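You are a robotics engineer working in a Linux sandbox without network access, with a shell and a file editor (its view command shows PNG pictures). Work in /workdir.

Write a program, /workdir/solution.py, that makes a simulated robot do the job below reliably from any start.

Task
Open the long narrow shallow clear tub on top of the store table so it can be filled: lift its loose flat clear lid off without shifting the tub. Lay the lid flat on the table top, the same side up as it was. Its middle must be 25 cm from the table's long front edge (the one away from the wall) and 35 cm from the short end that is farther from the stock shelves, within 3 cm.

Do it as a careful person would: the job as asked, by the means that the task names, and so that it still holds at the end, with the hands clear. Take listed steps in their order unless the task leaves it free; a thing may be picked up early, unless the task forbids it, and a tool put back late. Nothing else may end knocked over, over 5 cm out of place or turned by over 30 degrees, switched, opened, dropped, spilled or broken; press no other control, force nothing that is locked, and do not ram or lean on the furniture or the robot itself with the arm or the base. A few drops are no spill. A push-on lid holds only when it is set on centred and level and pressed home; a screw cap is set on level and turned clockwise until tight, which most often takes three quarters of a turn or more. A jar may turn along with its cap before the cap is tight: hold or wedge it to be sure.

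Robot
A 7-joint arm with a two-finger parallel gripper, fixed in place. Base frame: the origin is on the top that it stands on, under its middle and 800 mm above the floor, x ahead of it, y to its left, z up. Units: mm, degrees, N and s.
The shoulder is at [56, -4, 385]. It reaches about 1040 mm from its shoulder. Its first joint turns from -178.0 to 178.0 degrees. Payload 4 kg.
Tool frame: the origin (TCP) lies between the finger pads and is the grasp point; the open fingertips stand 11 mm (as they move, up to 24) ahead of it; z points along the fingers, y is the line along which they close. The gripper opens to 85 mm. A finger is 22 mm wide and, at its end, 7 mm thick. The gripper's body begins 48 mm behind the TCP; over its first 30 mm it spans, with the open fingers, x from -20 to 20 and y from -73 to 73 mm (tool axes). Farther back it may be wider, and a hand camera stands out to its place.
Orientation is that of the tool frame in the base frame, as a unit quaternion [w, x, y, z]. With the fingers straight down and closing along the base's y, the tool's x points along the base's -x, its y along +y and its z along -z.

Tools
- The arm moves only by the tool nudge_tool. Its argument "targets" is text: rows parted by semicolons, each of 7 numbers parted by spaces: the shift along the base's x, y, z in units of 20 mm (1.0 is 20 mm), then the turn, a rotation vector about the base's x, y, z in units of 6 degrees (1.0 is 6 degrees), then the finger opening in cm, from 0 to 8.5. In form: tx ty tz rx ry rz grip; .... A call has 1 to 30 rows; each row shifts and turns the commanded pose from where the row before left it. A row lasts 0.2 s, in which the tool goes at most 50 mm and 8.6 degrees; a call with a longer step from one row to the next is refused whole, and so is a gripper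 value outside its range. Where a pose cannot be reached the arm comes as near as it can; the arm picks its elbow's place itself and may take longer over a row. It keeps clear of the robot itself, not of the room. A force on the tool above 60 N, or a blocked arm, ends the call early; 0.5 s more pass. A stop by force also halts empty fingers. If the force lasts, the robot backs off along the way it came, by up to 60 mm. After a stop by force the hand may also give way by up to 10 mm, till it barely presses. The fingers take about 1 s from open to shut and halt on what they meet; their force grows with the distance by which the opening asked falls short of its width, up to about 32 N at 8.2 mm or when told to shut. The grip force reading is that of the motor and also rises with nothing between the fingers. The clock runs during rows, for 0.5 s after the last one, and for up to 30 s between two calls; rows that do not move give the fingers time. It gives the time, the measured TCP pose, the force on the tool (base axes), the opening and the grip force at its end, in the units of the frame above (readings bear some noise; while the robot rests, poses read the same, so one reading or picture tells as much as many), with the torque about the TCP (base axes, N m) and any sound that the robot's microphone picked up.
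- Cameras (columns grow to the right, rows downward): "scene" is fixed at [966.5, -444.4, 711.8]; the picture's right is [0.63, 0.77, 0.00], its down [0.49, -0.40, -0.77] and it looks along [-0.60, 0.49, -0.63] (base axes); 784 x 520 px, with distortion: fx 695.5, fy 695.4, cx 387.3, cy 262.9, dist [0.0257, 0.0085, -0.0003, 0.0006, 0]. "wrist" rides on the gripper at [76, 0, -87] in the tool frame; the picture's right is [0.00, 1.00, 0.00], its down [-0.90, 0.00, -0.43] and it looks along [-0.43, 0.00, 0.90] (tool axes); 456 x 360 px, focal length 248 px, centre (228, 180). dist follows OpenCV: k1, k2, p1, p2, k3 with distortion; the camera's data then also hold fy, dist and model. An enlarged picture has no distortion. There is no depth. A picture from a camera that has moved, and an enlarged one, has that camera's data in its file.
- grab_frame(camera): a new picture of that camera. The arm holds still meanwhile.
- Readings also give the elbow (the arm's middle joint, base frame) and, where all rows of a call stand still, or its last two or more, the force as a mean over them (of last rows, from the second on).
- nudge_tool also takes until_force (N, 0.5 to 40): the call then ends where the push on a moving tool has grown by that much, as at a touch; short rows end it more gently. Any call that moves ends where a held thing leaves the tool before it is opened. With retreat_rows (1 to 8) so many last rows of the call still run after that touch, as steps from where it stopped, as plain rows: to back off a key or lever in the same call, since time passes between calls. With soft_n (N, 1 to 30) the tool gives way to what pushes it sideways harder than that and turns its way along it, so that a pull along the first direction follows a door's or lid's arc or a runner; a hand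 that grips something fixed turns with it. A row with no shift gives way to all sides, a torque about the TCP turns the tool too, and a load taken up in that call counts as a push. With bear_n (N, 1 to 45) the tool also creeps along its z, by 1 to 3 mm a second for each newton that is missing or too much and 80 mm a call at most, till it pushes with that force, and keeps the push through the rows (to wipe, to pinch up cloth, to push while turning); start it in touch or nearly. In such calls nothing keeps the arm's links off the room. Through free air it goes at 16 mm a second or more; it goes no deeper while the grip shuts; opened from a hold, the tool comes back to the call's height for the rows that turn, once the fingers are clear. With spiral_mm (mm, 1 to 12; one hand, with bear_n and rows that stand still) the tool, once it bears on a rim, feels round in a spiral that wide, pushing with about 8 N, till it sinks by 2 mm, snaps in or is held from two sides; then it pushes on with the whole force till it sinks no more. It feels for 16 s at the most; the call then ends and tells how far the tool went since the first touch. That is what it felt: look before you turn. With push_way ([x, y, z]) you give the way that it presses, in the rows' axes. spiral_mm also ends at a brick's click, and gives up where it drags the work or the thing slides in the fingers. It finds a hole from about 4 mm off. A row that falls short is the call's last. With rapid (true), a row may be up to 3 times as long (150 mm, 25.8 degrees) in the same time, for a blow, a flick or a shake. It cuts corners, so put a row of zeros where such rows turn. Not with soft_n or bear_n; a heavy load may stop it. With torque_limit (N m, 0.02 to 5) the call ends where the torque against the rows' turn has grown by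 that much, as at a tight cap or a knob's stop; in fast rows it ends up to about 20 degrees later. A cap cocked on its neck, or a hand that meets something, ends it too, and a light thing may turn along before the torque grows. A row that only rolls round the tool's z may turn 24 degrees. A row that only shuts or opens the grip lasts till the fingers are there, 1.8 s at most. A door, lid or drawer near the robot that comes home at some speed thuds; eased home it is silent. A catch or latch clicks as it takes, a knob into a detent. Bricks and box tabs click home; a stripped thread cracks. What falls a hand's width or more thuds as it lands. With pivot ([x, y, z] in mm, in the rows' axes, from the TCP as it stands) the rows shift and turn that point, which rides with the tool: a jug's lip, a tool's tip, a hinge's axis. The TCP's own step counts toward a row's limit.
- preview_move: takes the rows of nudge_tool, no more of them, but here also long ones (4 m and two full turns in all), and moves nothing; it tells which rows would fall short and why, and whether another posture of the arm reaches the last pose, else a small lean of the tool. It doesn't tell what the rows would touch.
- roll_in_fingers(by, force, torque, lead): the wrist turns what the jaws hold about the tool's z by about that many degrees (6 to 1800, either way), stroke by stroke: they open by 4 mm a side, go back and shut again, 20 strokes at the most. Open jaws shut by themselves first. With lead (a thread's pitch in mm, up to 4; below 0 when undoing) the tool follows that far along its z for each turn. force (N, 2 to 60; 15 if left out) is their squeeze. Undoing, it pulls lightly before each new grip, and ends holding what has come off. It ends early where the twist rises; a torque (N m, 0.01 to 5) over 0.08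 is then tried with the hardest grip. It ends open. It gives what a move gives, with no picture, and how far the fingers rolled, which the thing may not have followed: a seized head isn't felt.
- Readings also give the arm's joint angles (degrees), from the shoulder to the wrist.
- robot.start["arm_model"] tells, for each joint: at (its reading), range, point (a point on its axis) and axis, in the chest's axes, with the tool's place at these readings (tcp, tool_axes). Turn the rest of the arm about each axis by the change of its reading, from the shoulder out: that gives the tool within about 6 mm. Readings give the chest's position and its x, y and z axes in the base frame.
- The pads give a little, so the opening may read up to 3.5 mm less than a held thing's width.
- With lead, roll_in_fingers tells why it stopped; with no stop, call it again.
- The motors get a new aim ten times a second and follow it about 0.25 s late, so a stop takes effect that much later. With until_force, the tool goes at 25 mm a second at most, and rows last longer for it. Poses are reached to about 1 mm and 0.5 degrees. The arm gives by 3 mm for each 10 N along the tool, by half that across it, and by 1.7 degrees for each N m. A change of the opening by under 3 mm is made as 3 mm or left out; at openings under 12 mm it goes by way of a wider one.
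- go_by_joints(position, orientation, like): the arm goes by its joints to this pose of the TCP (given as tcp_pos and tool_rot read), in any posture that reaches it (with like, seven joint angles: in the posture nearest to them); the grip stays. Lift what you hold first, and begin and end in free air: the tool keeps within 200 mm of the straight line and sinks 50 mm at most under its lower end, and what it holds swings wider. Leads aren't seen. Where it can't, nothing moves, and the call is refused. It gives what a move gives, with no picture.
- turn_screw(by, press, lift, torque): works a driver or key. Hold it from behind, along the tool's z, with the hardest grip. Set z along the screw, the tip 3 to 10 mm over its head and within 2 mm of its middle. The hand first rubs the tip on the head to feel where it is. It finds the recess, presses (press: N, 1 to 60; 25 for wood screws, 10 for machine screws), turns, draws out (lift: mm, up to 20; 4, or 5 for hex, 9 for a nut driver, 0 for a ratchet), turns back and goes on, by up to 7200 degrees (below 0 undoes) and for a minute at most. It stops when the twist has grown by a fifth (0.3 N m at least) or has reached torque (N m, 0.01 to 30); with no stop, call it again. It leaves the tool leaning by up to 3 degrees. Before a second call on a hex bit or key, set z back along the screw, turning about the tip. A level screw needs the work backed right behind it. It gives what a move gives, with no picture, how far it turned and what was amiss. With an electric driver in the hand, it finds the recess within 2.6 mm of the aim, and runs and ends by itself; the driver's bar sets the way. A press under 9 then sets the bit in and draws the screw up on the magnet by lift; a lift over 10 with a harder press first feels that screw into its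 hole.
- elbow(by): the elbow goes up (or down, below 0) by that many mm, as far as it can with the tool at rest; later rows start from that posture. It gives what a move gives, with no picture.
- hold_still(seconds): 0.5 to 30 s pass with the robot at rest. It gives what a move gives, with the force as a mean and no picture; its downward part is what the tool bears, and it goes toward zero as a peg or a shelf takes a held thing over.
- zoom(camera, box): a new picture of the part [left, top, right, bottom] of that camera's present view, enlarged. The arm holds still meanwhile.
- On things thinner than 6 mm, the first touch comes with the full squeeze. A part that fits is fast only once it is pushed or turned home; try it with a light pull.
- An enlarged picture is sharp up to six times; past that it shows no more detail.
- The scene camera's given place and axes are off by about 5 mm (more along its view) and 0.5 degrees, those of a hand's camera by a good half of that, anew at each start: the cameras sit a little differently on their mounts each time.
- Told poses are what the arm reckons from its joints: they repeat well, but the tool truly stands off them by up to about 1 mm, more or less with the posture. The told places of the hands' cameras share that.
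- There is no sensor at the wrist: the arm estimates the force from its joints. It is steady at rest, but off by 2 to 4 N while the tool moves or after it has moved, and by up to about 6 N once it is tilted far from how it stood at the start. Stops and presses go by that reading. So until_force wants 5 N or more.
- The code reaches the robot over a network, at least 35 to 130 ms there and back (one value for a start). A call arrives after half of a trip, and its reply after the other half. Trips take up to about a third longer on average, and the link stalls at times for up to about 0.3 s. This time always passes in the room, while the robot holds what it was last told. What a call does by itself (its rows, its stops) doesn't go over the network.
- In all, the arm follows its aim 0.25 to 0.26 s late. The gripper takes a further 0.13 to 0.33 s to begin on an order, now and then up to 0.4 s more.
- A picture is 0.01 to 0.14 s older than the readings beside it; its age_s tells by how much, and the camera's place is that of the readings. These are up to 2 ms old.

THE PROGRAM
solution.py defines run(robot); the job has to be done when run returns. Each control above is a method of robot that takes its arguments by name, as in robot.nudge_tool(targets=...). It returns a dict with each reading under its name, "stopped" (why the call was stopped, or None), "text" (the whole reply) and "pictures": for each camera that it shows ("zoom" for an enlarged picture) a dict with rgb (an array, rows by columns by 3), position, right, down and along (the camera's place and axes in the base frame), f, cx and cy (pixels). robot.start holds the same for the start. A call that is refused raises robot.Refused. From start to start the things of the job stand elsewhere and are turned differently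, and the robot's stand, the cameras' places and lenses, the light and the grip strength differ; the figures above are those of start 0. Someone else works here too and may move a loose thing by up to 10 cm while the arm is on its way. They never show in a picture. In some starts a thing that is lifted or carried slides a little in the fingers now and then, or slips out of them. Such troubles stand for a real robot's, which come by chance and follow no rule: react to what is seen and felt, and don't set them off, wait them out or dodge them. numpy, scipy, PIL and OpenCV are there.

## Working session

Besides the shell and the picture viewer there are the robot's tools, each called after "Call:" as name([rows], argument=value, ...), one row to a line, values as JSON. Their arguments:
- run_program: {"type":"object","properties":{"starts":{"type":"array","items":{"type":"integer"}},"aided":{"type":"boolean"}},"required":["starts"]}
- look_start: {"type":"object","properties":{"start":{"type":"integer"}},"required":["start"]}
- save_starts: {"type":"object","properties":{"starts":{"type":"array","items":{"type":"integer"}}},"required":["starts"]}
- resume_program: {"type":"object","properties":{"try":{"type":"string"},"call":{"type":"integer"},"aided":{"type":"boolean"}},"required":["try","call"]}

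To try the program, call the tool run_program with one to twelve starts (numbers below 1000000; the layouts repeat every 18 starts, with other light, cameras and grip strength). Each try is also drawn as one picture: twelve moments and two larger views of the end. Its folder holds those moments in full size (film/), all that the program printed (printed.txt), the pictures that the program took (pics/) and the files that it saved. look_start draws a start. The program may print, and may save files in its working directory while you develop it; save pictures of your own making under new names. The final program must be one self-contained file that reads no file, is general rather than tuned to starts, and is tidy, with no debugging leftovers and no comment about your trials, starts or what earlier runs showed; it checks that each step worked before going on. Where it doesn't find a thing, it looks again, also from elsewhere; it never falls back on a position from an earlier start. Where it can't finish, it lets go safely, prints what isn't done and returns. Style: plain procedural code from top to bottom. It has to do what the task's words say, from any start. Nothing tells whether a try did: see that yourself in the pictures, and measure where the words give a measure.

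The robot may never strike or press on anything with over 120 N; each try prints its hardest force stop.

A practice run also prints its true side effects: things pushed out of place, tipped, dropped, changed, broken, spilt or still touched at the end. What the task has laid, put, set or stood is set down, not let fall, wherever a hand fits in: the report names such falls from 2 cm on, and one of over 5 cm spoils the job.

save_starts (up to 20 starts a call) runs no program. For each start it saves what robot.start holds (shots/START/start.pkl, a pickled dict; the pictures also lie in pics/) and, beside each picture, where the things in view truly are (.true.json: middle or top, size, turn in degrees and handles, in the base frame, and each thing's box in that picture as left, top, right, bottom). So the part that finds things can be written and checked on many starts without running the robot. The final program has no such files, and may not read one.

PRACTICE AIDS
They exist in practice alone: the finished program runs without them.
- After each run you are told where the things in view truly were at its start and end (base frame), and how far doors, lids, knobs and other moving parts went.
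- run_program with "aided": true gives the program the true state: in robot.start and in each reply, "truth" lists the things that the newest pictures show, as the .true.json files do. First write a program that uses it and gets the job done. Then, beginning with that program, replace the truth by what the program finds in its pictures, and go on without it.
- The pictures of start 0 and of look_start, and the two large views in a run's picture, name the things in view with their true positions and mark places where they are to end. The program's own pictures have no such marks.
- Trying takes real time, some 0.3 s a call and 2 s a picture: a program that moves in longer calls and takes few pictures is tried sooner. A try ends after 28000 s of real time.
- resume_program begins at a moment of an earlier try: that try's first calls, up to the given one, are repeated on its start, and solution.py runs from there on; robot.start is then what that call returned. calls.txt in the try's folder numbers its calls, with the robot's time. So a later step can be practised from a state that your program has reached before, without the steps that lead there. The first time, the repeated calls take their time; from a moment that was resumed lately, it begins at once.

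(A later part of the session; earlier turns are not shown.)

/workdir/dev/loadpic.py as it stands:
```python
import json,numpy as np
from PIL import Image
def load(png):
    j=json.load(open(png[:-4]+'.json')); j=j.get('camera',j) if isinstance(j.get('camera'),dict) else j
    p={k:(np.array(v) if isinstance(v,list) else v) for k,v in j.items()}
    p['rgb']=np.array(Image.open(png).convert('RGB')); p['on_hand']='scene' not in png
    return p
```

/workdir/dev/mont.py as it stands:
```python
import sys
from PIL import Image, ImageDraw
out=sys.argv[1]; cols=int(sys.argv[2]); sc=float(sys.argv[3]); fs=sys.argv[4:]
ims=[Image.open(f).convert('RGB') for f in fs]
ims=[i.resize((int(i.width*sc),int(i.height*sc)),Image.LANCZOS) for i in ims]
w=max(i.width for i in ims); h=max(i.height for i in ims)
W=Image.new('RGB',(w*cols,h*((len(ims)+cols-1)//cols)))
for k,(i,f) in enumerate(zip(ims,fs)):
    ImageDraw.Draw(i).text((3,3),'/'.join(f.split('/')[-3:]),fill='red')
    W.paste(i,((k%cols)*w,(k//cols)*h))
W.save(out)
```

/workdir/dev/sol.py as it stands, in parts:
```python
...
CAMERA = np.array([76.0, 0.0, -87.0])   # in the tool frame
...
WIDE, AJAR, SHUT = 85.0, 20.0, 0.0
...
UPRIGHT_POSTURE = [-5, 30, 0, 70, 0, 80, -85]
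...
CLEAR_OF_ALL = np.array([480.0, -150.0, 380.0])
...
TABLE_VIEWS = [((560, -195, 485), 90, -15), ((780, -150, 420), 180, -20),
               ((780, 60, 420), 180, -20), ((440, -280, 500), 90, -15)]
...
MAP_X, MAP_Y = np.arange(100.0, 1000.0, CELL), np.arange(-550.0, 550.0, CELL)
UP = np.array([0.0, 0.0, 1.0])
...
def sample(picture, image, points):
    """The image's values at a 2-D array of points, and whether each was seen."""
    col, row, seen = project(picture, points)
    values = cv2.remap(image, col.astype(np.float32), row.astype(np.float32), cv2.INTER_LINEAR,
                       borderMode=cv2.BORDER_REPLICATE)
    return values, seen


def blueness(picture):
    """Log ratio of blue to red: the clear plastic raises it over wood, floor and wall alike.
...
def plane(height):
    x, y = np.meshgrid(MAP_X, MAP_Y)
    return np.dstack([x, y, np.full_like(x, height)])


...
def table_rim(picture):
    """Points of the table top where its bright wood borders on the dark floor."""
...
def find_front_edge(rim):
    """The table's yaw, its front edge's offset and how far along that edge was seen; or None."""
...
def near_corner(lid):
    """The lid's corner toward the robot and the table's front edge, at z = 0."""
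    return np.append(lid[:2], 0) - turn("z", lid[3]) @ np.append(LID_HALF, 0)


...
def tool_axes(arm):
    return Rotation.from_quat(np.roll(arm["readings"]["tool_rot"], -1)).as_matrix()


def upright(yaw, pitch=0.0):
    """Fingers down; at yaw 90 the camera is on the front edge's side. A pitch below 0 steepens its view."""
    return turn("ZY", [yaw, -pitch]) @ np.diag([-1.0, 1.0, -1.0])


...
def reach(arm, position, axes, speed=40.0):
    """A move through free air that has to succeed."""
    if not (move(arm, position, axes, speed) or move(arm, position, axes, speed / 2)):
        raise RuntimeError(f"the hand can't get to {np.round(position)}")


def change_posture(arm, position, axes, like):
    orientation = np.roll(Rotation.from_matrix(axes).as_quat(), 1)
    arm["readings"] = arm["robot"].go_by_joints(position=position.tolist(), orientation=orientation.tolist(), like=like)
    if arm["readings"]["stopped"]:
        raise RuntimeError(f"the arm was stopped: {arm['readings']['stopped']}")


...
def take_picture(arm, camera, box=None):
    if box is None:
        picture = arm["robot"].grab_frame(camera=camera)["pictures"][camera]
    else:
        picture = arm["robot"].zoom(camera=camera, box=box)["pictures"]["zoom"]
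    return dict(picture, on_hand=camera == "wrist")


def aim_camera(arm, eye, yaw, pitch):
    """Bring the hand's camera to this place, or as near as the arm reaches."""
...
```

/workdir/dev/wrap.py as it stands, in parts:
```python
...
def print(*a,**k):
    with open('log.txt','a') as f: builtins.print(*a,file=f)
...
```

View /tmp/m.png

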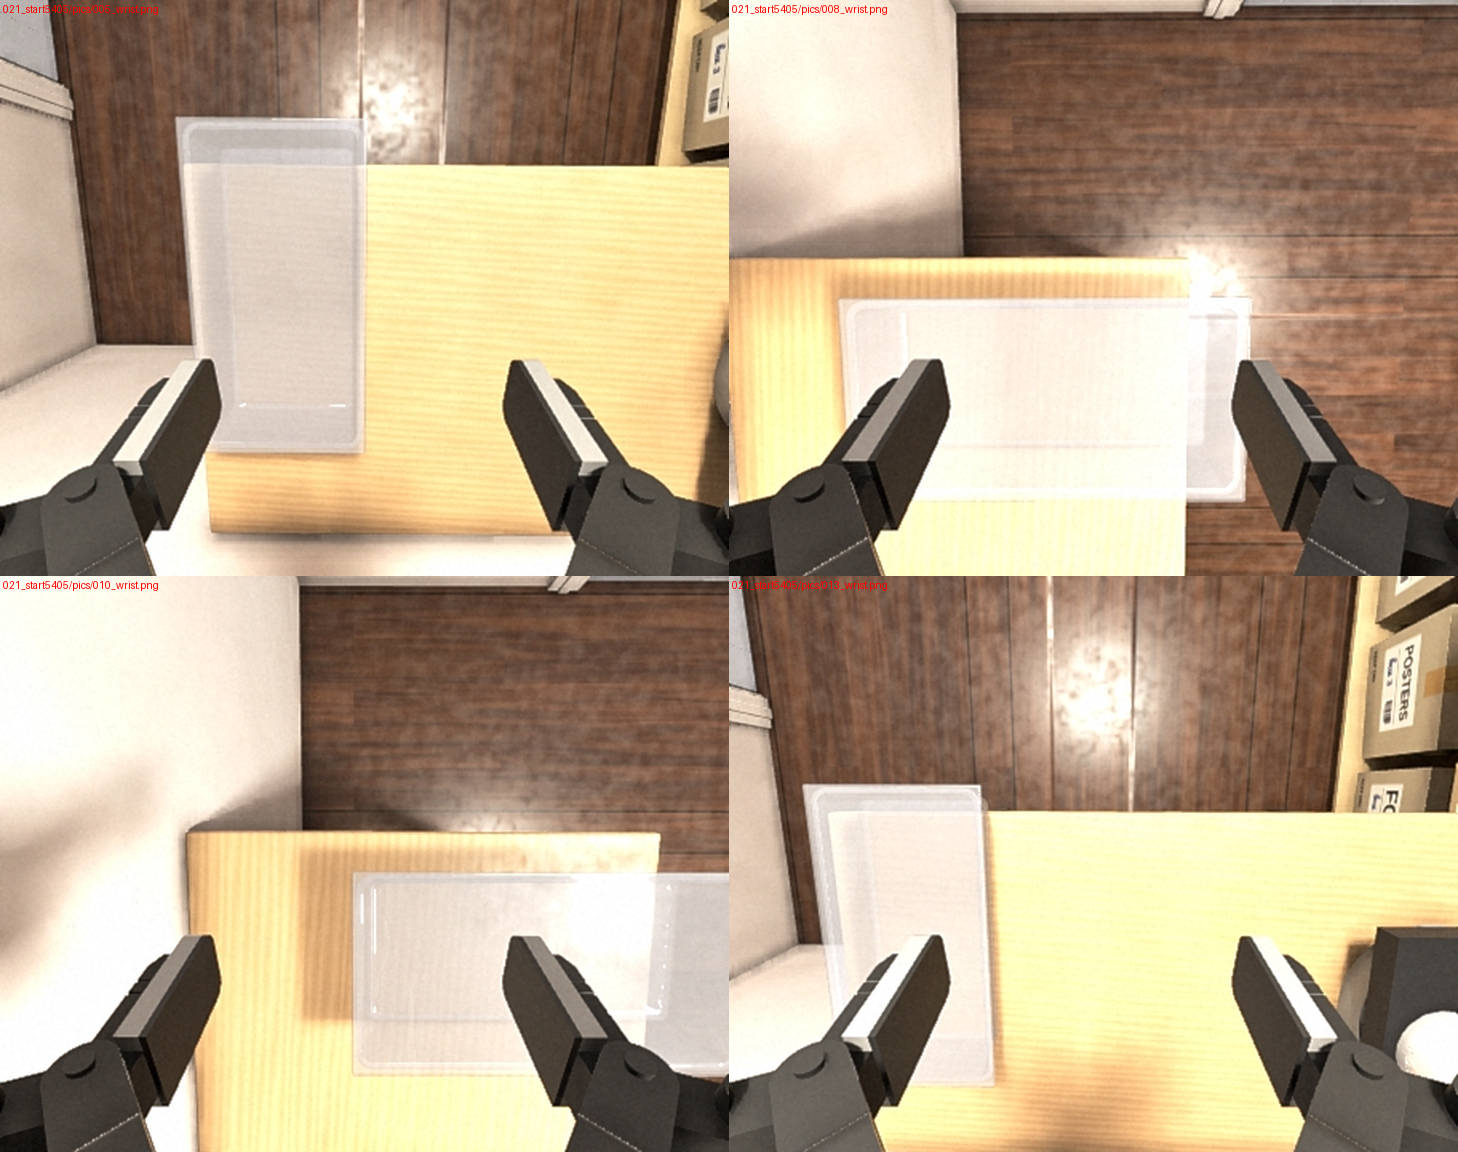

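```bash
cd /workdir/dev && cat > dbg_table.py <<'E'
import sys,cv2,numpy as np
import sol as S
from loadpic import load
outs=[]
for f in sys.argv[1:]:
    p=load(f)
    points = S.plane(0.0)
    red, seen = S.sample(p, p["rgb"][..., 0].astype(np.float32), points)
    blue, _ = S.sample(p, S.blueness(p), points)
    rgb,_=S.sample(p,p['rgb'],points)
    warmth = red * (1 - np.exp(blue))
    sw = seen & (warmth >= np.percentile(warmth[seen], 93))
    wr, wb = np.median(red[sw]), np.median(blue[sw])
    wood = seen & (red > 0.62 * wr) & (blue < wb + 0.16)
    floor = seen&(red<0.5*wr)
    rim=S.table_rim(p)
    print(f,wr,wb,len(rim),S.find_front_edge(rim) if len(rim) else None)
    m=np.zeros_like(rgb); m[wood]=(0,200,0); m[floor]=(0,0,200)
    for q in rim: m[int(round((q[1]-S.MAP_Y[0])/S.CELL)),int(round((q[0]-S.MAP_X[0])/S.CELL))]=(255,0,0)
    outs.append(np.vstack([(rgb*seen[...,None])[::-1],m[::-1]]))
cv2.imwrite('/tmp/m.png',np.hstack(outs)[...,::-1])
E
python3 dbg_table.py ../runs/021_start5405/pics/0{05,08,10,13}_wrist.png
```

```text
../runs/021_start5405/pics/005_wrist.png 251.68457 -0.52632356 194 None
../runs/021_start5405/pics/008_wrist.png 251.84375 -0.51412225 49 None
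../runs/021_start5405/pics/010_wrist.png 231.41016 -0.52394944 45 None
../runs/021_start5405/pics/013_wrist.png 252.44629 -0.46761447 204 None
```

View /tmp/m.png

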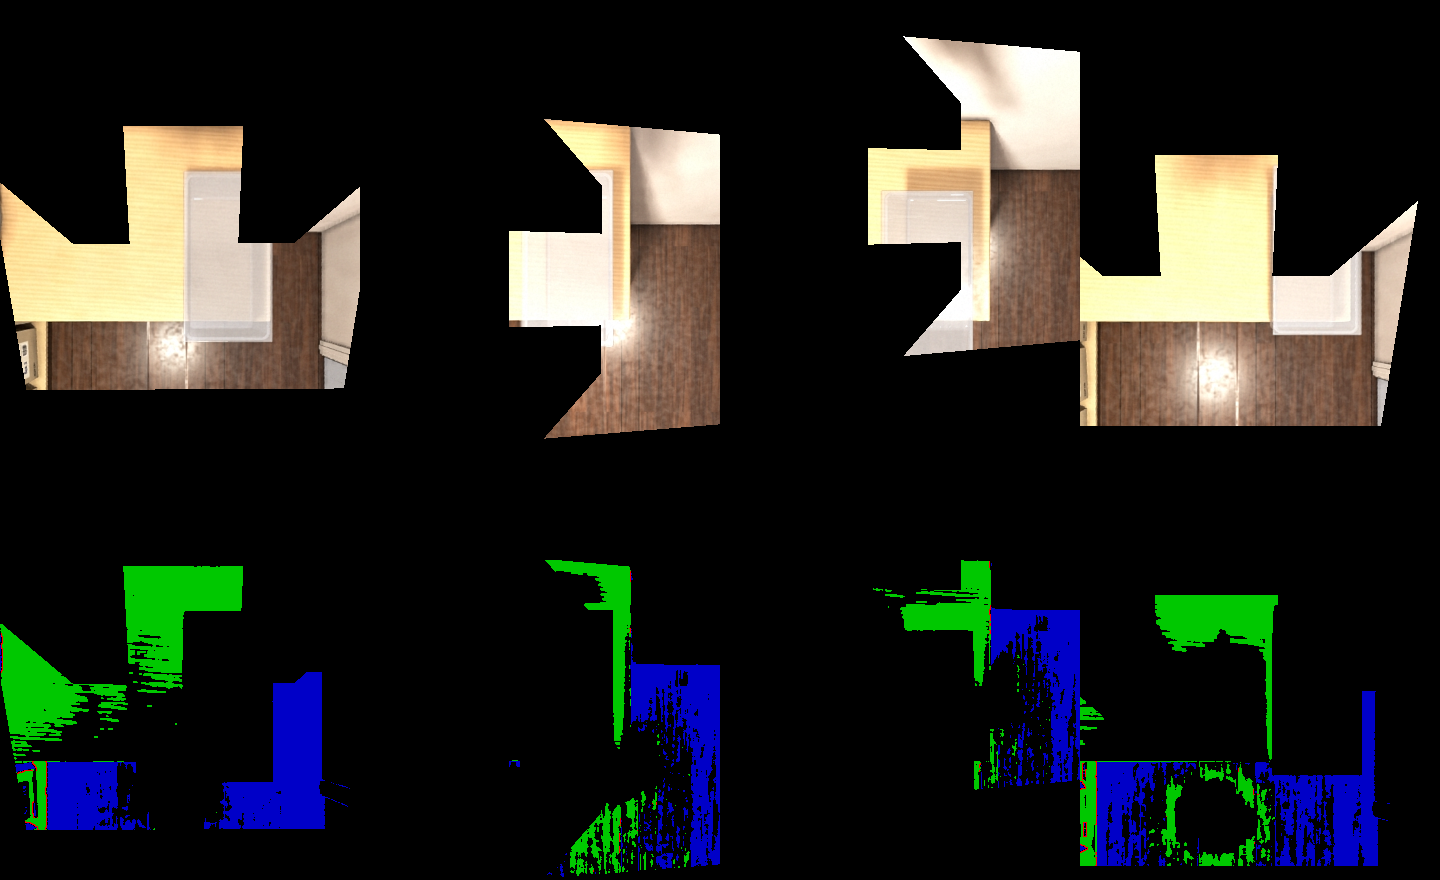

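```bash
cd /workdir && ls runs | tr '\n' ' ' | fold -w 200; echo; ls shots | tr '\n' ' '; echo; ls shots/5 shots/5/pics; python3 -c "
import json;print(json.dumps(json.load(open('shots/5/pics/000_scene.true.json')))[:1500])"; ls dev
```

```text
002_start0 003_start0 004_start0 005_start1 005_start10 005_start11 005_start12 005_start2 005_start3 005_start4 005_start5 005_start6 005_start7 005_start8 005_start9 006_start118 006_start13 006_sta
rt14 006_start15 006_start16 006_start17 006_start219 006_start320 006_start421 006_start522 006_start623 006_start724 007_start0 007_start1 007_start11 007_start13 007_start3 007_start4 007_start5 00
7_start8 008_start0 008_start1 008_start13 008_start15 008_start5 008_start8 009_start1008 009_start1009 009_start1010 009_start1011 009_start1012 009_start1013 009_start1014 009_start1015 009_start10
16 009_start1017 009_start1018 009_start1019 010_start0 010_start1 010_start10 010_start13 010_start15 010_start16 010_start2 010_start3 010_start4 010_start5 010_start8 010_start9 011_start0 011_star
t1 011_start10 011_start13 011_start15 011_start16 011_start2 011_start3 011_start4 011_start5 011_start8 011_start9 012_start0 012_start1 012_start10 012_start13 012_start15 012_start16 012_start2 01
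2_start3 012_start4 012_start5 012_start8 012_start9 013_start0 013_start1 013_start10 013_start13 013_start15 013_start16 013_start2 013_start3 013_start4 013_start5 013_start8 013_start9 014_start12
 014_start13 014_start14 014_start15 014_start4 014_start5 014_start6 014_start7 015_start0 015_start1 015_start10 015_start11 015_start2 015_start3 015_start4 015_start9 016_start0 016_start10 016_st
art15 016_start2 016_start4 016_start5 017_start0 017_start13 017_start18 017_start21 017_start3 017_start31 017_start7 018_start2016 018_start2017 018_start2018 018_start2019 018_start2020 018_start2
021 018_start2022 018_start2023 018_start2024 018_start2025 018_start2026 018_start2027 019_start2028 019_start2029 019_start2030 019_start2031 019_start2032 019_start2033 019_start36012 019_start4501
3 019_start54014 019_start63015 019_start72016 019_start81017 020_start2021 020_start3601 020_start3605 020_start3608 020_start3611 020_start3619 020_start3623 020_start3626 020_start3629 020_start364
1 020_start3659 020_start3677 021_start5400 021_start5401 021_start5402 021_start5403 021_start5404 021_start5405 021_start5406 021_start5407 021_start5408 021_start5409 021_start5410 021_start5411 
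0 1 10 11 12 13 14 15 16 17 2 3 4 5 6 7 8 9 
shots/5:
pics
start.pkl

shots/5/pics:
000_scene.json
000_scene.png
000_scene.true.json
000_wrist.json
000_wrist.png
000_wrist.true.json
{"time_s": 0.0, "things": [{"name": "tub lid", "centre": [650.0, -108.0, 78.0], "size": [185.0, 355.0, 6.0], "yaw": 180.0, "tilt": 0, "foot_top_z": [75.0, 81.0], "box": [231, 311, 496, 470]}, {"name": "store table", "top": [300.0, -52.0, 0.0], "size": [800.0, 340.0], "yaw": 0.0}, {"name": "clear tub", "centre": [650.0, -108.0, 38.0], "size": [170.0, 340.0, 75.0], "yaw": 180.0, "tilt": 0, "foot_top_z": [0.0, 75.0], "box": [237, 316, 493, 466]}]}
dbg_table.py
dm.py
e1.py
e2.py
e3.py
e4.py
fault_blank.py
fault_drop.py
fault_misc.py
fault_yaw.py
kin.py
lib0.py
lib1.py
loadpic.py
mont.py
prof.py
quiet.py
sol.py
sol_old.py
sol_v1.py
sol_v2.py
t1.py
t2.py
vis.py
wrap.py
```

```bash
cd /workdir/dev && cat > tabset.py <<'E'
import glob,json,re,os,numpy as np
import sol as S
from loadpic import load
def truth(start):
    t=json.load(open(f'../shots/{start%18}/pics/000_scene.true.json'))['things']
    top=[x for x in t if x['name']=='store table'][0]
    tub=[x for x in t if x['name']=='clear tub'][0]
    return np.array(top['top'][:2]),top['yaw'],tub['centre']
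def collect():
    out={}
    for d in sorted(glob.glob('../runs/0*_start*')):
        start=int(d.split('start')[1])
        views={}
        for f in sorted(glob.glob(d+'/pics/*_wrist.png'))[1:6]:
            j=json.load(open(f[:-4]+'.json')); j=j.get('camera',j) if isinstance(j.get('camera'),dict) else j
            for k,(eye,yaw,pitch) in enumerate(S.TABLE_VIEWS):
                if np.linalg.norm(np.array(j['position'])-eye)<70 and np.dot(S.upright(yaw,pitch)[:,1],j['right'])>0.99 and k not in views and len(views)==k:
                    views[k]=f
        if views and (start not in out or len(views)>=len(out[start])): out[start]=views
    return out
if __name__=='__main__':
    c=collect()
    for s,v in c.items(): print(s,list(v),truth(s))
E
python3 tabset.py | head -100
```

```text
Traceback (most recent call last):
  File "/workdir/dev/tabset.py", line 23, in <module>
    for s,v in c.items(): print(s,list(v),truth(s))
                                          ~~~~~^^^
  File "/workdir/dev/tabset.py", line 7, in truth
    tub=[x for x in t if x['name']=='clear tub'][0]
        ~~~~~~~~~~~~~~~~~~~~~~~~~~~~~~~~~~~~~~~~^^^
IndexError: list index out of range
```

```bash
cd /workdir/dev && for i in $(seq 0 17); do python3 - <<E
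import json
for c in ('scene','wrist'):
    t=json.load(open('../shots/$i/pics/000_%s.true.json'%c))['things']
    print($i,c,[(x['name'],x.get('top',x.get('centre')),x['yaw']) for x in t])
E
done | grep scene
```

```text
0 scene [('tub lid', [650.0, 26.0, 78.0], 180.0), ('store table', [300.0, -52.0, 0.0], 0.0)]
1 scene [('tub lid', [650.0, -75.0, 78.0], 180.0), ('store table', [300.0, -52.0, 0.0], 0.0), ('clear tub', [650.0, -75.0, 38.0], 180.0)]
2 scene [('tub lid', [650.0, 5.0, 78.0], 180.0), ('store table', [300.0, -2.0, 0.0], 0.0), ('clear tub', [650.0, 5.0, 38.0], 180.0)]
3 scene [('tub lid', [628.0, 0.0, 78.0], 180.0), ('store table', [250.0, -52.0, 0.0], 0.0), ('clear tub', [628.0, 0.0, 38.0], 180.0)]
4 scene [('tub lid', [694.0, 50.0, 78.0], 180.0), ('store table', [300.0, -2.0, 0.0], 0.0)]
5 scene [('tub lid', [650.0, -108.0, 78.0], 180.0), ('store table', [300.0, -52.0, 0.0], 0.0), ('clear tub', [650.0, -108.0, 38.0], 180.0)]
6 scene [('tub lid', [650.0, 99.0, 78.0], 180.0), ('store table', [300.0, -2.0, 0.0], 0.0), ('clear tub', [650.0, 99.0, 38.0], 180.0)]
7 scene [('tub lid', [600.0, 91.0, 78.0], 180.0), ('store table', [250.0, -2.0, 0.0], 0.0), ('clear tub', [600.0, 91.0, 38.0], 180.0)]
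8 scene [('tub lid', [650.0, -72.0, 78.0], 180.0), ('store table', [300.0, -52.0, 0.0], 0.0), ('clear tub', [650.0, -72.0, 38.0], 180.0)]
9 scene [('tub lid', [650.0, 34.0, 78.0], 180.0), ('store table', [300.0, -52.0, 0.0], 0.0), ('clear tub', [650.0, 34.0, 38.0], 180.0)]
10 scene [('tub lid', [691.0, 0.0, 78.0], 180.0), ('store table', [300.0, -52.0, 0.0], 0.0), ('clear tub', [691.0, 0.0, 38.0], 180.0)]
11 scene [('tub lid', [600.0, -17.0, 78.0], 180.0), ('store table', [250.0, -2.0, 0.0], 0.0), ('clear tub', [600.0, -17.0, 38.0], 180.0)]
12 scene [('tub lid', [635.0, 0.0, 78.0], 180.0), ('store table', [250.0, -52.0, 0.0], 0.0), ('clear tub', [635.0, 0.0, 38.0], 180.0)]
13 scene [('tub lid', [650.0, 171.0, 78.0], 180.0), ('store table', [300.0, 48.0, 0.0], 0.0), ('clear tub', [650.0, 171.0, 38.0], 180.0)]
14 scene [('tub lid', [650.0, 105.0, 78.0], 180.0), ('store table', [300.0, -2.0, 0.0], 0.0), ('clear tub', [650.0, 105.0, 38.0], 180.0)]
15 scene [('tub lid', [711.0, 100.0, 78.0], 180.0), ('store table', [300.0, 48.0, 0.0], 0.0), ('clear tub', [711.0, 100.0, 38.0], 180.0)]
16 scene [('tub lid', [650.0, 105.0, 78.0], 180.0), ('store table', [300.0, -2.0, 0.0], 0.0), ('clear tub', [650.0, 105.0, 38.0], 180.0)]
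17 scene [('tub lid', [711.0, 100.0, 78.0], 180.0), ('store table', [300.0, 48.0, 0.0], 0.0)]
```

```bash
cd /workdir/dev && sed -i "s/x\['name'\]=='clear tub'/x['name']=='tub lid'/" tabset.py && python3 tabset.py | awk '{print $1, $2, $3, $4, $5}' | cut -d'(' -f1 | tr '\n' ';' | fold -w 200
cat > collect.py <<'E'

def run(robot):
    arm = {"robot": robot, "readings": robot.start, "opening": WIDE, "put_back": None}
    reach(arm, CLEAR_OF_ALL, tool_axes(arm))
    eye, yaw, pitch = TABLE_VIEWS[0]
    change_posture(arm, eye - upright(yaw, pitch) @ CAMERA, upright(yaw, pitch), UPRIGHT_POSTURE)
    for view in TABLE_VIEWS:
        aim_camera(arm, *view)
        take_picture(arm, "wrist")
    c = [t for t in robot.start["truth"] if t["name"] == "tub lid"][0]["centre"]
    aim_camera(arm, (c[0], c[1] - 90, 450), 90, -10)
    take_picture(arm, "wrist")
    take_picture(arm, "scene")
    lid = np.array([c[0], c[1], 81, 0, 0, 0.0])
    spot = near_corner(lid) + [25.0, 25.0, 81]
    for yaw in (90, 180, 270):
        aim_camera(arm, spot + 170 * UP, yaw, -15)
        if yaw != 180:
            take_picture(arm, "wrist", [114, 44, 342, 224])
E
grep -n "truth" wrap.py | head
```

```text
0 [0] ;1 [0, 1] ;10 [0] ;11 [0, 1] ;12 [0] ;2 [0, 1] ;3 [0] ;4 [0] ;5 [0, 1] ;6 [0] ;7 [0] ;8 [0, 1] ;9 [0] ;118 [0] ;13 [0] ;14 [0] ;15 [0] ;16 [0] ;17 [0] ;219 [0] ;320 [0] ;421 [0] ;522 [0] ;623 [0
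] ;724 [0] ;1008 [0] ;1009 [0, 1] ;1010 [0, 1] ;1011 [0] ;1012 [0] ;1013 [0, 1] ;1014 [0] ;1015 [0] ;1016 [0, 1] ;1017 [0] ;1018 [0] ;1019 [0] ;18 [0, 1, 2, 3];21 [0, 1, 2, 3];31 [0, 1, 2, 3];2016 [0]
 ;2017 [0, 1] ;2018 [0, 1] ;2019 [0] ;2020 [0] ;2021 [0, 1] ;2022 [0] ;2023 [0] ;2024 [0, 1] ;2025 [0] ;2026 [0] ;2027 [0] ;2028 [0] ;2029 [0] ;2030 [0] ;2031 [0] ;2032 [0] ;2033 [0] ;36012 [0] ;45013
 [0] ;54014 [0] ;63015 [0] ;72016 [0] ;81017 [0] ;3601 [0, 1] ;3605 [0, 1] ;3608 [0, 1] ;3611 [0, 1] ;3619 [0, 1] ;3623 [0, 1] ;3626 [0, 1] ;3629 [0] ;3641 [0, 1] ;3659 [0, 1] ;3677 [0, 1] ;5400 [0] ;
5401 [0, 1] ;5402 [0, 1] ;5403 [0] ;5404 [0] ;5405 [0, 1, 2, 3];5406 [0] ;5407 [0] ;5408 [0, 1] ;5409 [0] ;5410 [0] ;5411 [0, 1] ;12:        for t in r.get('truth') or []: s.T[t['name']]=t
24:            s.D.append(dict(tag=names[1] if len(names)>1 else '',cam=k,pic=p,truth=dict(s.T),n=s.n))
```

```bash
cd /workdir/dev && cat sol.py collect.py > ../solution.py
```

```text
(no output)
```

Call:
run_program(starts=[9000,9001,9002,9003,9004,9005,9006,9007,9008,9009,9010,9011], aided=true)

```text
start 9000: the program ran to its end; ended at 33 s after 18 calls; force stops 0; side effects: none; picture: runs/022_start9000/film.png
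truly, at the start (base frame, mm): tub lid middle [650.0, 26.0, 78.0], turned 180.0 degrees; store table top [300.0, -52.0, 0.0], turned 0.0 degrees; clear tub middle [650.0, 26.0, 38.0], turned 180.0 degrees
truly, at the end (base frame, mm): tub lid middle [650.0, 26.0, 78.0], turned 180.0 degrees; store table top [300.0, -52.0, 0.0], turned 0.0 degrees; clear tub middle [650.0, 26.0, 38.0], turned 180.0 degrees

start 9001: the program ran to its end; ended at 41 s after 18 calls; force stops 0; side effects: none; picture: runs/022_start9001/film.png
truly, at the start (base frame, mm): tub lid middle [650.0, -75.0, 78.0], turned 180.0 degrees; store table top [300.0, -52.0, 0.0], turned 0.0 degrees; clear tub middle [650.0, -75.0, 38.0], turned 180.0 degrees
truly, at the end (base frame, mm): tub lid middle [650.0, -75.0, 78.0], turned 180.0 degrees; store table top [300.0, -52.0, 0.0], turned 0.0 degrees; clear tub middle [650.0, -75.0, 38.0], turned 180.0 degrees

start 9002: the program ran to its end; ended at 43 s after 18 calls; force stops 0; side effects: none; picture: runs/022_start9002/film.png
truly, at the start (base frame, mm): tub lid middle [650.0, 5.0, 78.0], turned 180.0 degrees; store table top [300.0, -2.0, 0.0], turned 0.0 degrees; clear tub middle [650.0, 5.0, 38.0], turned 180.0 degrees
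truly, at the end (base frame, mm): tub lid middle [650.0, 5.0, 78.0], turned 180.0 degrees; store table top [300.0, -2.0, 0.0], turned 0.0 degrees; clear tub middle [650.0, 5.0, 38.0], turned 180.0 degrees

start 9003: the program ran to its end; ended at 32 s after 18 calls; force stops 0; side effects: none; picture: runs/022_start9003/film.png
truly, at the start (base frame, mm): tub lid middle [628.0, 0.0, 78.0], turned 180.0 degrees; store table top [250.0, -52.0, 0.0], turned 0.0 degrees; clear tub middle [628.0, 0.0, 38.0], turned 180.0 degrees
truly, at the end (base frame, mm): tub lid middle [628.0, 0.0, 78.0], turned 180.0 degrees; clear tub middle [628.0, 0.0, 38.0], turned 180.0 degrees

start 9004: the program ran to its end; ended at 33 s after 18 calls; force stops 0; side effects: none; picture: runs/022_start9004/film.png
truly, at the start (base frame, mm): tub lid middle [694.0, 50.0, 78.0], turned 180.0 degrees; store table top [300.0, -2.0, 0.0], turned 0.0 degrees; clear tub middle [694.0, 50.0, 38.0], turned 180.0 degrees
truly, at the end (base frame, mm): tub lid middle [694.0, 50.0, 78.0], turned 180.0 degrees; store table top [300.0, -2.0, 0.0], turned 0.0 degrees; clear tub middle [694.0, 50.0, 38.0], turned 180.0 degrees

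start 9005: the program ran to its end; ended at 31 s after 18 calls; force stops 0; side effects: none; picture: runs/022_start9005/film.png
truly, at the start (base frame, mm): tub lid middle [650.0, -108.0, 78.0], turned 180.0 degrees; store table top [300.0, -52.0, 0.0], turned 0.0 degrees; clear tub middle [650.0, -108.0, 38.0], turned 180.0 degrees
truly, at the end (base frame, mm): tub lid middle [650.0, -108.0, 78.0], turned 180.0 degrees; store table top [300.0, -52.0, 0.0], turned 0.0 degrees; clear tub middle [650.0, -108.0, 38.0], turned 180.0 degrees

start 9006: the program ran to its end; ended at 33 s after 18 calls; force stops 0; side effects: none; picture: runs/022_start9006/film.png
truly, at the start (base frame, mm): tub lid middle [650.0, 99.0, 78.0], turned 180.0 degrees; store table top [300.0, -2.0, 0.0], turned 0.0 degrees; clear tub middle [650.0, 99.0, 38.0], turned 180.0 degrees
truly, at the end (base frame, mm): tub lid middle [650.0, 99.0, 78.0], turned 180.0 degrees; store table top [300.0, -2.0, 0.0], turned 0.0 degrees; clear tub middle [650.0, 99.0, 38.0], turned 180.0 degrees

start 9007: the program ran to its end; ended at 44 s after 18 calls; force stops 0; side effects: none; picture: runs/022_start9007/film.png
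truly, at the start (base frame, mm): tub lid middle [600.0, 91.0, 78.0], turned 180.0 degrees; store table top [250.0, -2.0, 0.0], turned 0.0 degrees; clear tub middle [600.0, 91.0, 38.0], turned 180.0 degrees
truly, at the end (base frame, mm): tub lid middle [600.0, 91.0, 78.0], turned 180.0 degrees; store table top [250.0, -2.0, 0.0], turned 0.0 degrees; clear tub middle [600.0, 91.0, 38.0], turned 180.0 degrees

start 9008: the program ran to its end; ended at 33 s after 18 calls; force stops 0; side effects: none; picture: runs/022_start9008/film.png
truly, at the start (base frame, mm): tub lid middle [650.0, -72.0, 78.0], turned 180.0 degrees; store table top [300.0, -52.0, 0.0], turned 0.0 degrees
truly, at the end (base frame, mm): tub lid middle [650.0, -72.0, 78.0], turned 180.0 degrees; store table top [300.0, -52.0, 0.0], turned 0.0 degrees; clear tub middle [650.0, -72.0, 38.0], turned 180.0 degrees

start 9009: the program ran to its end; ended at 32 s after 18 calls; force stops 0; side effects: none; picture: runs/022_start9009/film.png
truly, at the start (base frame, mm): tub lid middle [650.0, 34.0, 78.0], turned 180.0 degrees; store table top [300.0, -52.0, 0.0], turned 0.0 degrees
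truly, at the end (base frame, mm): tub lid middle [650.0, 34.0, 78.0], turned 180.0 degrees; store table top [300.0, -52.0, 0.0], turned 0.0 degrees; clear tub middle [650.0, 34.0, 38.0], turned 180.0 degrees

start 9010: the program ran to its end; ended at 34 s after 18 calls; force stops 0; side effects: none; picture: runs/022_start9010/film.png
truly, at the start (base frame, mm): tub lid middle [691.0, 0.0, 78.0], turned 180.0 degrees; store table top [300.0, -52.0, 0.0], turned 0.0 degrees; clear tub middle [691.0, 0.0, 38.0], turned 180.0 degrees
truly, at the end (base frame, mm): tub lid middle [691.0, 0.0, 78.0], turned 180.0 degrees; store table top [300.0, -52.0, 0.0], turned 0.0 degrees; clear tub middle [691.0, 0.0, 38.0], turned 180.0 degrees

start 9011: the program ran to its end; ended at 33 s after 18 calls; force stops 0; side effects: none; picture: runs/022_start9011/film.png
truly, at the start (base frame, mm): tub lid middle [600.0, -17.0, 78.0], turned 180.0 degrees; store table top [250.0, -2.0, 0.0], turned 0.0 degrees; clear tub middle [600.0, -17.0, 38.0], turned 180.0 degrees
truly, at the end (base frame, mm): tub lid middle [600.0, -17.0, 78.0], turned 180.0 degrees; store table top [250.0, -2.0, 0.0], turned 0.0 degrees; clear tub middle [600.0, -17.0, 38.0], turned 180.0 degrees
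```

Call:
save_starts(starts=[9100,9101,9102,9103,9104,9105,9106,9107,9108,9109,9110,9111,9112,9113,9114,9115,9116,9117,9118,9119])

```text
shots/9100: start.pkl, pics/000_scene.true.json, pics/000_wrist.true.json
shots/9101: start.pkl, pics/000_scene.true.json, pics/000_wrist.true.json
shots/9102: start.pkl, pics/000_scene.true.json, pics/000_wrist.true.json
shots/9103: start.pkl, pics/000_scene.true.json, pics/000_wrist.true.json
shots/9104: start.pkl, pics/000_scene.true.json, pics/000_wrist.true.json
shots/9105: start.pkl, pics/000_scene.true.json, pics/000_wrist.true.json
shots/9106: start.pkl, pics/000_scene.true.json, pics/000_wrist.true.json
shots/9107: start.pkl, pics/000_scene.true.json, pics/000_wrist.true.json
shots/9108: start.pkl, pics/000_scene.true.json, pics/000_wrist.true.json
shots/9109: start.pkl, pics/000_scene.true.json, pics/000_wrist.true.json
shots/9110: start.pkl, pics/000_scene.true.json, pics/000_wrist.true.json
shots/9111: start.pkl, pics/000_scene.true.json, pics/000_wrist.true.json
shots/9112: start.pkl, pics/000_scene.true.json, pics/000_wrist.true.json
shots/9113: start.pkl, pics/000_scene.true.json, pics/000_wrist.true.json
shots/9114: start.pkl, pics/000_scene.true.json, pics/000_wrist.true.json
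shots/9115: start.pkl, pics/000_scene.true.json, pics/000_wrist.true.json
shots/9116: start.pkl, pics/000_scene.true.json, pics/000_wrist.true.json
shots/9117: start.pkl, pics/000_scene.true.json, pics/000_wrist.true.json
shots/9118: start.pkl, pics/000_scene.true.json, pics/000_wrist.true.json
shots/9119: start.pkl, pics/000_scene.true.json, pics/000_wrist.true.json
```

Call:
save_starts(starts=[9120,9121,9122,9123,9124,9125,9126,9127,9128,9129,9130,9131,9132,9133,9134,9135,9136,9137,9138,9139])

```text
shots/9120: start.pkl, pics/000_scene.true.json, pics/000_wrist.true.json
shots/9121: start.pkl, pics/000_scene.true.json, pics/000_wrist.true.json
shots/9122: start.pkl, pics/000_scene.true.json, pics/000_wrist.true.json
shots/9123: start.pkl, pics/000_scene.true.json, pics/000_wrist.true.json
shots/9124: start.pkl, pics/000_scene.true.json, pics/000_wrist.true.json
shots/9125: start.pkl, pics/000_scene.true.json, pics/000_wrist.true.json
shots/9126: start.pkl, pics/000_scene.true.json, pics/000_wrist.true.json
shots/9127: start.pkl, pics/000_scene.true.json, pics/000_wrist.true.json
shots/9128: start.pkl, pics/000_scene.true.json, pics/000_wrist.true.json
shots/9129: start.pkl, pics/000_scene.true.json, pics/000_wrist.true.json
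shots/9130: start.pkl, pics/000_scene.true.json, pics/000_wrist.true.json
shots/9131: start.pkl, pics/000_scene.true.json, pics/000_wrist.true.json
shots/9132: start.pkl, pics/000_scene.true.json, pics/000_wrist.true.json
shots/9133: start.pkl, pics/000_scene.true.json, pics/000_wrist.true.json
shots/9134: start.pkl, pics/000_scene.true.json, pics/000_wrist.true.json
shots/9135: start.pkl, pics/000_scene.true.json, pics/000_wrist.true.json
shots/9136: start.pkl, pics/000_scene.true.json, pics/000_wrist.true.json
shots/9137: start.pkl, pics/000_scene.true.json, pics/000_wrist.true.json
shots/9138: start.pkl, pics/000_scene.true.json, pics/000_wrist.true.json
shots/9139: start.pkl, pics/000_scene.true.json, pics/000_wrist.true.json
```

Call:
save_starts(starts=[9140,9141,9142,9143,9144,9145,9146,9147,9148,9149,9150,9151,9152,9153,9154,9155,9156,9157,9158,9159])

```text
shots/9140: start.pkl, pics/000_scene.true.json, pics/000_wrist.true.json
shots/9141: start.pkl, pics/000_scene.true.json, pics/000_wrist.true.json
shots/9142: start.pkl, pics/000_scene.true.json, pics/000_wrist.true.json
shots/9143: start.pkl, pics/000_scene.true.json, pics/000_wrist.true.json
shots/9144: start.pkl, pics/000_scene.true.json, pics/000_wrist.true.json
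shots/9145: start.pkl, pics/000_scene.true.json, pics/000_wrist.true.json
shots/9146: start.pkl, pics/000_scene.true.json, pics/000_wrist.true.json
shots/9147: start.pkl, pics/000_scene.true.json, pics/000_wrist.true.json
shots/9148: start.pkl, pics/000_scene.true.json, pics/000_wrist.true.json
shots/9149: start.pkl, pics/000_scene.true.json, pics/000_wrist.true.json
shots/9150: start.pkl, pics/000_scene.true.json, pics/000_wrist.true.json
shots/9151: start.pkl, pics/000_scene.true.json, pics/000_wrist.true.json
shots/9152: start.pkl, pics/000_scene.true.json, pics/000_wrist.true.json
shots/9153: start.pkl, pics/000_scene.true.json, pics/000_wrist.true.json
shots/9154: start.pkl, pics/000_scene.true.json, pics/000_wrist.true.json
shots/9155: start.pkl, pics/000_scene.true.json, pics/000_wrist.true.json
shots/9156: start.pkl, pics/000_scene.true.json, pics/000_wrist.true.json
shots/9157: start.pkl, pics/000_scene.true.json, pics/000_wrist.true.json
shots/9158: start.pkl, pics/000_scene.true.json, pics/000_wrist.true.json
shots/9159: start.pkl, pics/000_scene.true.json, pics/000_wrist.true.json
```

```bash
cd /workdir/dev && cp sol.py ../solution.py && cat > survey.py <<'E'
import glob,numpy as np,cv2,sol as S
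from loadpic import load
from tabset import truth
rows=[]
fs={int(f.split('/')[2]):f for f in glob.glob('../shots/*/pics/000_wrist.png')}
for f in glob.glob('../runs/*/pics/000_wrist.png'): fs.setdefault(int(f.split('/')[2].split('start')[1]),f)
for s,f in fs.items():
    p=load(f); top,_,_=truth(s)
    P=S.plane(0.0); rgb,seen=S.sample(p,p['rgb'].astype(np.float32),P)
    m=seen&(P[...,1]>top[1]-185)&(P[...,1]<top[1]+150)&(P[...,0]>180)&(P[...,0]<480)
    fl=seen&(P[...,1]<top[1]-215)&(P[...,0]>250)&(P[...,0]<600)
    if m.sum()<50: continue
    w=np.median(rgb[m],0); g=p['rgb'][...,1].astype(np.float32)
    noise=np.median(np.abs(g-cv2.GaussianBlur(g,(0,0),1)))
    rows.append((s,*w,*np.median(rgb[fl],0),noise))
R=np.array(rows); np.set_printoptions(suppress=True,precision=1,linewidth=150)
print(len(R))
def show(name,key):
    o=np.argsort(key); print(name); print(R[o[:4]]); print(R[o[-5:]])
show('wood G',R[:,2]); show('wood B/G',R[:,3]/R[:,2]); show('floor/wood G',R[:,5]/R[:,2]); show('noise',R[:,7]); print(R[R[:,0]==5405])
E
python3 survey.py
```

```text
139
wood G
[[9100.   135.8   99.3   69.4   75.5   52.9   43.3    1. ]
 [1019.   125.7  100.4   76.3    nan    nan    nan    0.6]
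 [5410.   144.   109.    77.9   78.5   56.7   47.6    1.1]
 [   9.   140.3  112.4   79.5   56.9   41.4   32.8    0.6]]
[[9136.   235.7  194.7  146.6  108.8   76.    64.5    1.6]
 [ 421.   226.   198.4  155.1  112.9   85.4   75.9    1.2]
 [3601.   239.8  201.2  144.5  111.8   78.    62.7    1.5]
 [9004.   222.8  203.4  154.2  109.2   85.8   74.     1.3]
 [5405.   252.8  222.3  159.8  123.9   90.7   72.6    1.5]]
wood B/G
[[9131.   202.9  148.2   95.7   97.4   63.2   47.4    1.3]
 [9006.   214.1  163.2  107.2   94.8   66.9   51.2    1. ]
 [1010.   204.9  145.8   96.1   89.6   58.7   45.1    1.5]
 [9127.   164.1  127.1   84.6   74.4   52.7   41.1    1. ]]
[[  18.   187.8  154.3  121.4   66.5   47.8   39.5    1.6]
 [9122.   171.5  140.2  110.4    nan    nan    nan    1.1]
 [9130.   170.8  147.6  116.6    nan    nan    nan    1.2]
 [9115.   202.7  184.1  146.8   68.    50.    40.7    0.7]
 [9134.   160.3  168.5  136.8   71.1   67.5   64.7    1. ]]
floor/wood G
[[2033.   189.5  148.1  108.1   51.9   33.7   26.3    1. ]
 [2032.   177.9  137.   101.4   53.5   35.1   27.3    1.2]
 [2019.   184.3  151.8  118.1   55.4   39.2   32.8    0.6]
 [2022.   167.2  125.9   93.    51.8   32.7   24.8    1. ]]
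[[9007.   158.2  122.6   89.5    nan    nan    nan    1.3]
 [1018.   198.2  160.6  118.7    nan    nan    nan    0.9]
 [  11.   160.4  125.9   89.9    nan    nan    nan    1.4]
 [9118.   172.5  143.9  113.1    nan    nan    nan    0.9]
 [3659.   178.8  152.6  119.8    nan    nan    nan    1.3]]
noise
[[9137.   173.3  134.9  100.2   91.    84.    83.4    0.6]
 [5400.   165.7  131.8   94.3   69.7   50.3   41.4    0.6]
 [1019.   125.7  100.4   76.3    nan    nan    nan    0.6]
 [2019.   184.3  151.8  118.1   55.4   39.2   32.8    0.6]]
[[  18.   187.8  154.3  121.4   66.5   47.8   39.5    1.6]
 [9106.   191.   150.   104.2   75.3   53.7   42.1    1.6]
 [9128.   184.1  143.9   99.5   87.8   62.7   50.8    1.6]
 [3641.   211.4  168.2  112.9   96.7   67.2   52.5    1.6]
 [9136.   235.7  194.7  146.6  108.8   76.    64.5    1.6]]
[[5405.   252.8  222.3  159.8  123.9   90.7   72.6    1.5]]
numpy/_core/fromnumeric.py:3860: RuntimeWarning: Mean of empty slice.
  return _methods._mean(a, axis=axis, dtype=dtype,
numpy/_core/_methods.py:136: RuntimeWarning: invalid value encountered in divide
  ret = um.true_divide(
```

```bash
cd /workdir/dev && cat sol.py collect.py > ../solution.py
```

```text
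(no output)
```

Call:
run_program(starts=[9100,9134,9136,9131,9115,9137,5405,1019,9128,9106,9130,3601], aided=true)

```text
start 9100: the program ran to its end; ended at 33 s after 18 calls; force stops 0; side effects: none; picture: runs/026_start9100/film.png
truly, at the start (base frame, mm): tub lid middle [691.0, 0.0, 78.0], turned 180.0 degrees; store table top [300.0, -52.0, 0.0], turned 0.0 degrees
truly, at the end (base frame, mm): tub lid middle [691.0, 0.0, 78.0], turned 180.0 degrees; store table top [300.0, -52.0, 0.0], turned 0.0 degrees; clear tub middle [691.0, 0.0, 38.0], turned 180.0 degrees

start 9134: the program ran to its end; ended at 31 s after 18 calls; force stops 0; side effects: none; picture: runs/026_start9134/film.png
truly, at the start (base frame, mm): tub lid middle [650.0, -72.0, 78.0], turned 180.0 degrees; store table top [300.0, -52.0, 0.0], turned 0.0 degrees; clear tub middle [650.0, -72.0, 38.0], turned 180.0 degrees
truly, at the end (base frame, mm): tub lid middle [650.0, -72.0, 78.0], turned 180.0 degrees; store table top [300.0, -52.0, 0.0], turned 0.0 degrees; clear tub middle [650.0, -72.0, 38.0], turned 180.0 degrees

start 9136: the program ran to its end; ended at 34 s after 18 calls; force stops 0; side effects: none; picture: runs/026_start9136/film.png
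truly, at the start (base frame, mm): tub lid middle [691.0, 0.0, 78.0], turned 180.0 degrees; store table top [300.0, -52.0, 0.0], turned 0.0 degrees
truly, at the end (base frame, mm): tub lid middle [691.0, 0.0, 78.0], turned 180.0 degrees; store table top [300.0, -52.0, 0.0], turned 0.0 degrees; clear tub middle [691.0, 0.0, 38.0], turned 180.0 degrees

start 9131: the program ran to its end; ended at 32 s after 18 calls; force stops 0; side effects: none; picture: runs/026_start9131/film.png
truly, at the start (base frame, mm): tub lid middle [650.0, -108.0, 78.0], turned 180.0 degrees; store table top [300.0, -52.0, 0.0], turned 0.0 degrees; clear tub middle [650.0, -108.0, 38.0], turned 180.0 degrees
truly, at the end (base frame, mm): tub lid middle [650.0, -108.0, 78.0], turned 180.0 degrees; store table top [300.0, -52.0, 0.0], turned 0.0 degrees; clear tub middle [650.0, -108.0, 38.0], turned 180.0 degrees

start 9115: the program ran to its end; ended at 43 s after 18 calls; force stops 0; side effects: none; picture: runs/026_start9115/film.png
truly, at the start (base frame, mm): tub lid middle [600.0, 91.0, 78.0], turned 180.0 degrees; store table top [250.0, -2.0, 0.0], turned 0.0 degrees; clear tub middle [600.0, 91.0, 38.0], turned 180.0 degrees
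truly, at the end (base frame, mm): tub lid middle [600.0, 91.0, 78.0], turned 180.0 degrees; store table top [250.0, -2.0, 0.0], turned 0.0 degrees; clear tub middle [600.0, 91.0, 38.0], turned 180.0 degrees

start 9137: the program ran to its end; ended at 44 s after 18 calls; force stops 0; side effects: none; picture: runs/026_start9137/film.png
truly, at the start (base frame, mm): tub lid middle [600.0, -17.0, 78.0], turned 180.0 degrees; store table top [250.0, -2.0, 0.0], turned 0.0 degrees; clear tub middle [600.0, -17.0, 38.0], turned 180.0 degrees
truly, at the end (base frame, mm): tub lid middle [600.0, -17.0, 78.0], turned 180.0 degrees; store table top [250.0, -2.0, 0.0], turned 0.0 degrees; clear tub middle [600.0, -17.0, 38.0], turned 180.0 degrees

start 5405: the program ran to its end; ended at 33 s after 18 calls; force stops 0; side effects: none; picture: runs/026_start5405/film.png
truly, at the start (base frame, mm): tub lid middle [650.0, -108.0, 78.0], turned 180.0 degrees; store table top [300.0, -52.0, 0.0], turned 0.0 degrees
truly, at the end (base frame, mm): tub lid middle [650.0, -108.0, 78.0], turned 180.0 degrees; clear tub middle [650.0, -108.0, 38.0], turned 180.0 degrees

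start 1019: the program ran to its end; ended at 43 s after 18 calls; force stops 0; side effects: none; picture: runs/026_start1019/film.png
truly, at the start (base frame, mm): tub lid middle [600.0, -17.0, 78.0], turned 180.0 degrees; store table top [250.0, -2.0, 0.0], turned 0.0 degrees; clear tub middle [600.0, -17.0, 38.0], turned 180.0 degrees
truly, at the end (base frame, mm): tub lid middle [600.0, -17.0, 78.0], turned 180.0 degrees; clear tub middle [600.0, -17.0, 38.0], turned 180.0 degrees

start 9128: the program ran to its end; ended at 32 s after 18 calls; force stops 0; side effects: none; picture: runs/026_start9128/film.png
truly, at the start (base frame, mm): tub lid middle [650.0, 5.0, 78.0], turned 180.0 degrees; store table top [300.0, -2.0, 0.0], turned 0.0 degrees; clear tub middle [650.0, 5.0, 38.0], turned 180.0 degrees
truly, at the end (base frame, mm): tub lid middle [650.0, 5.0, 78.0], turned 180.0 degrees; store table top [300.0, -2.0, 0.0], turned 0.0 degrees; clear tub middle [650.0, 5.0, 38.0], turned 180.0 degrees

start 9106: the program ran to its end; ended at 33 s after 18 calls; force stops 0; side effects: none; picture: runs/026_start9106/film.png
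truly, at the start (base frame, mm): tub lid middle [650.0, 105.0, 78.0], turned 180.0 degrees; store table top [300.0, -2.0, 0.0], turned 0.0 degrees; clear tub middle [650.0, 105.0, 38.0], turned 180.0 degrees
truly, at the end (base frame, mm): tub lid middle [650.0, 105.0, 78.0], turned 180.0 degrees; store table top [300.0, -2.0, 0.0], turned 0.0 degrees; clear tub middle [650.0, 105.0, 38.0], turned 180.0 degrees

start 9130: the program ran to its end; ended at 45 s after 18 calls; force stops 0; side effects: none; picture: runs/026_start9130/film.png
truly, at the start (base frame, mm): tub lid middle [694.0, 50.0, 78.0], turned 180.0 degrees; store table top [300.0, -2.0, 0.0], turned 0.0 degrees; clear tub middle [694.0, 50.0, 38.0], turned 180.0 degrees
truly, at the end (base frame, mm): tub lid middle [694.0, 50.0, 78.0], turned 180.0 degrees; store table top [300.0, -2.0, 0.0], turned 0.0 degrees; clear tub middle [694.0, 50.0, 38.0], turned 180.0 degrees

start 3601: the program ran to its end; ended at 33 s after 18 calls; force stops 0; side effects: none; picture: runs/026_start3601/film.png
truly, at the start (base frame, mm): tub lid middle [650.0, -75.0, 78.0], turned 180.0 degrees; store table top [300.0, -52.0, 0.0], turned 0.0 degrees; clear tub middle [650.0, -75.0, 38.0], turned 180.0 degrees
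truly, at the end (base frame, mm): tub lid middle [650.0, -75.0, 78.0], turned 180.0 degrees; clear tub middle [650.0, -75.0, 38.0], turned 180.0 degrees
```

```bash
cd /workdir/dev && cp sol.py ../solution.py; ls ../runs/023_start5405/pics | tr '\n' ' '; cd ..; python3 dev/mont.py /tmp/m.png 4 0.8 $(for s in 9100 9134 9137 9136; do ls runs/023_start$s/pics/*_wrist.png | sed -n '2,3p;6p'; ls runs/023_start$s/pics/*_zoom.png | head -1; done)
```

```text
ls: cannot access '../runs/023_start5405/pics': No such file or directory
ls: cannot access 'runs/023_start9100/pics/*_wrist.png': No such file or directory
ls: cannot access 'runs/023_start9100/pics/*_zoom.png': No such file or directory
ls: cannot access 'runs/023_start9134/pics/*_wrist.png': No such file or directory
ls: cannot access 'runs/023_start9134/pics/*_zoom.png': No such file or directory
ls: cannot access 'runs/023_start9137/pics/*_wrist.png': No such file or directory
ls: cannot access 'runs/023_start9137/pics/*_zoom.png': No such file or directory
ls: cannot access 'runs/023_start9136/pics/*_wrist.png': No such file or directory
ls: cannot access 'runs/023_start9136/pics/*_zoom.png': No such file or directory
Traceback (most recent call last):
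  File "/workdir/dev/mont.py", line 6, in <module>
    w=max(i.width for i in ims); h=max(i.height for i in ims)
ValueError: max() iterable argument is empty
```

View /tmp/m.png

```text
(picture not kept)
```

```bash
cd /workdir; python3 dev/mont.py /tmp/m.png 4 0.8 $(for s in 9100 9134 9137 5405; do ls runs/026_start$s/pics/*_wrist.png | sed -n '2,3p;6p'; ls runs/026_start$s/pics/*_zoom.png | head -1; done)
```

```text
(no output)
```

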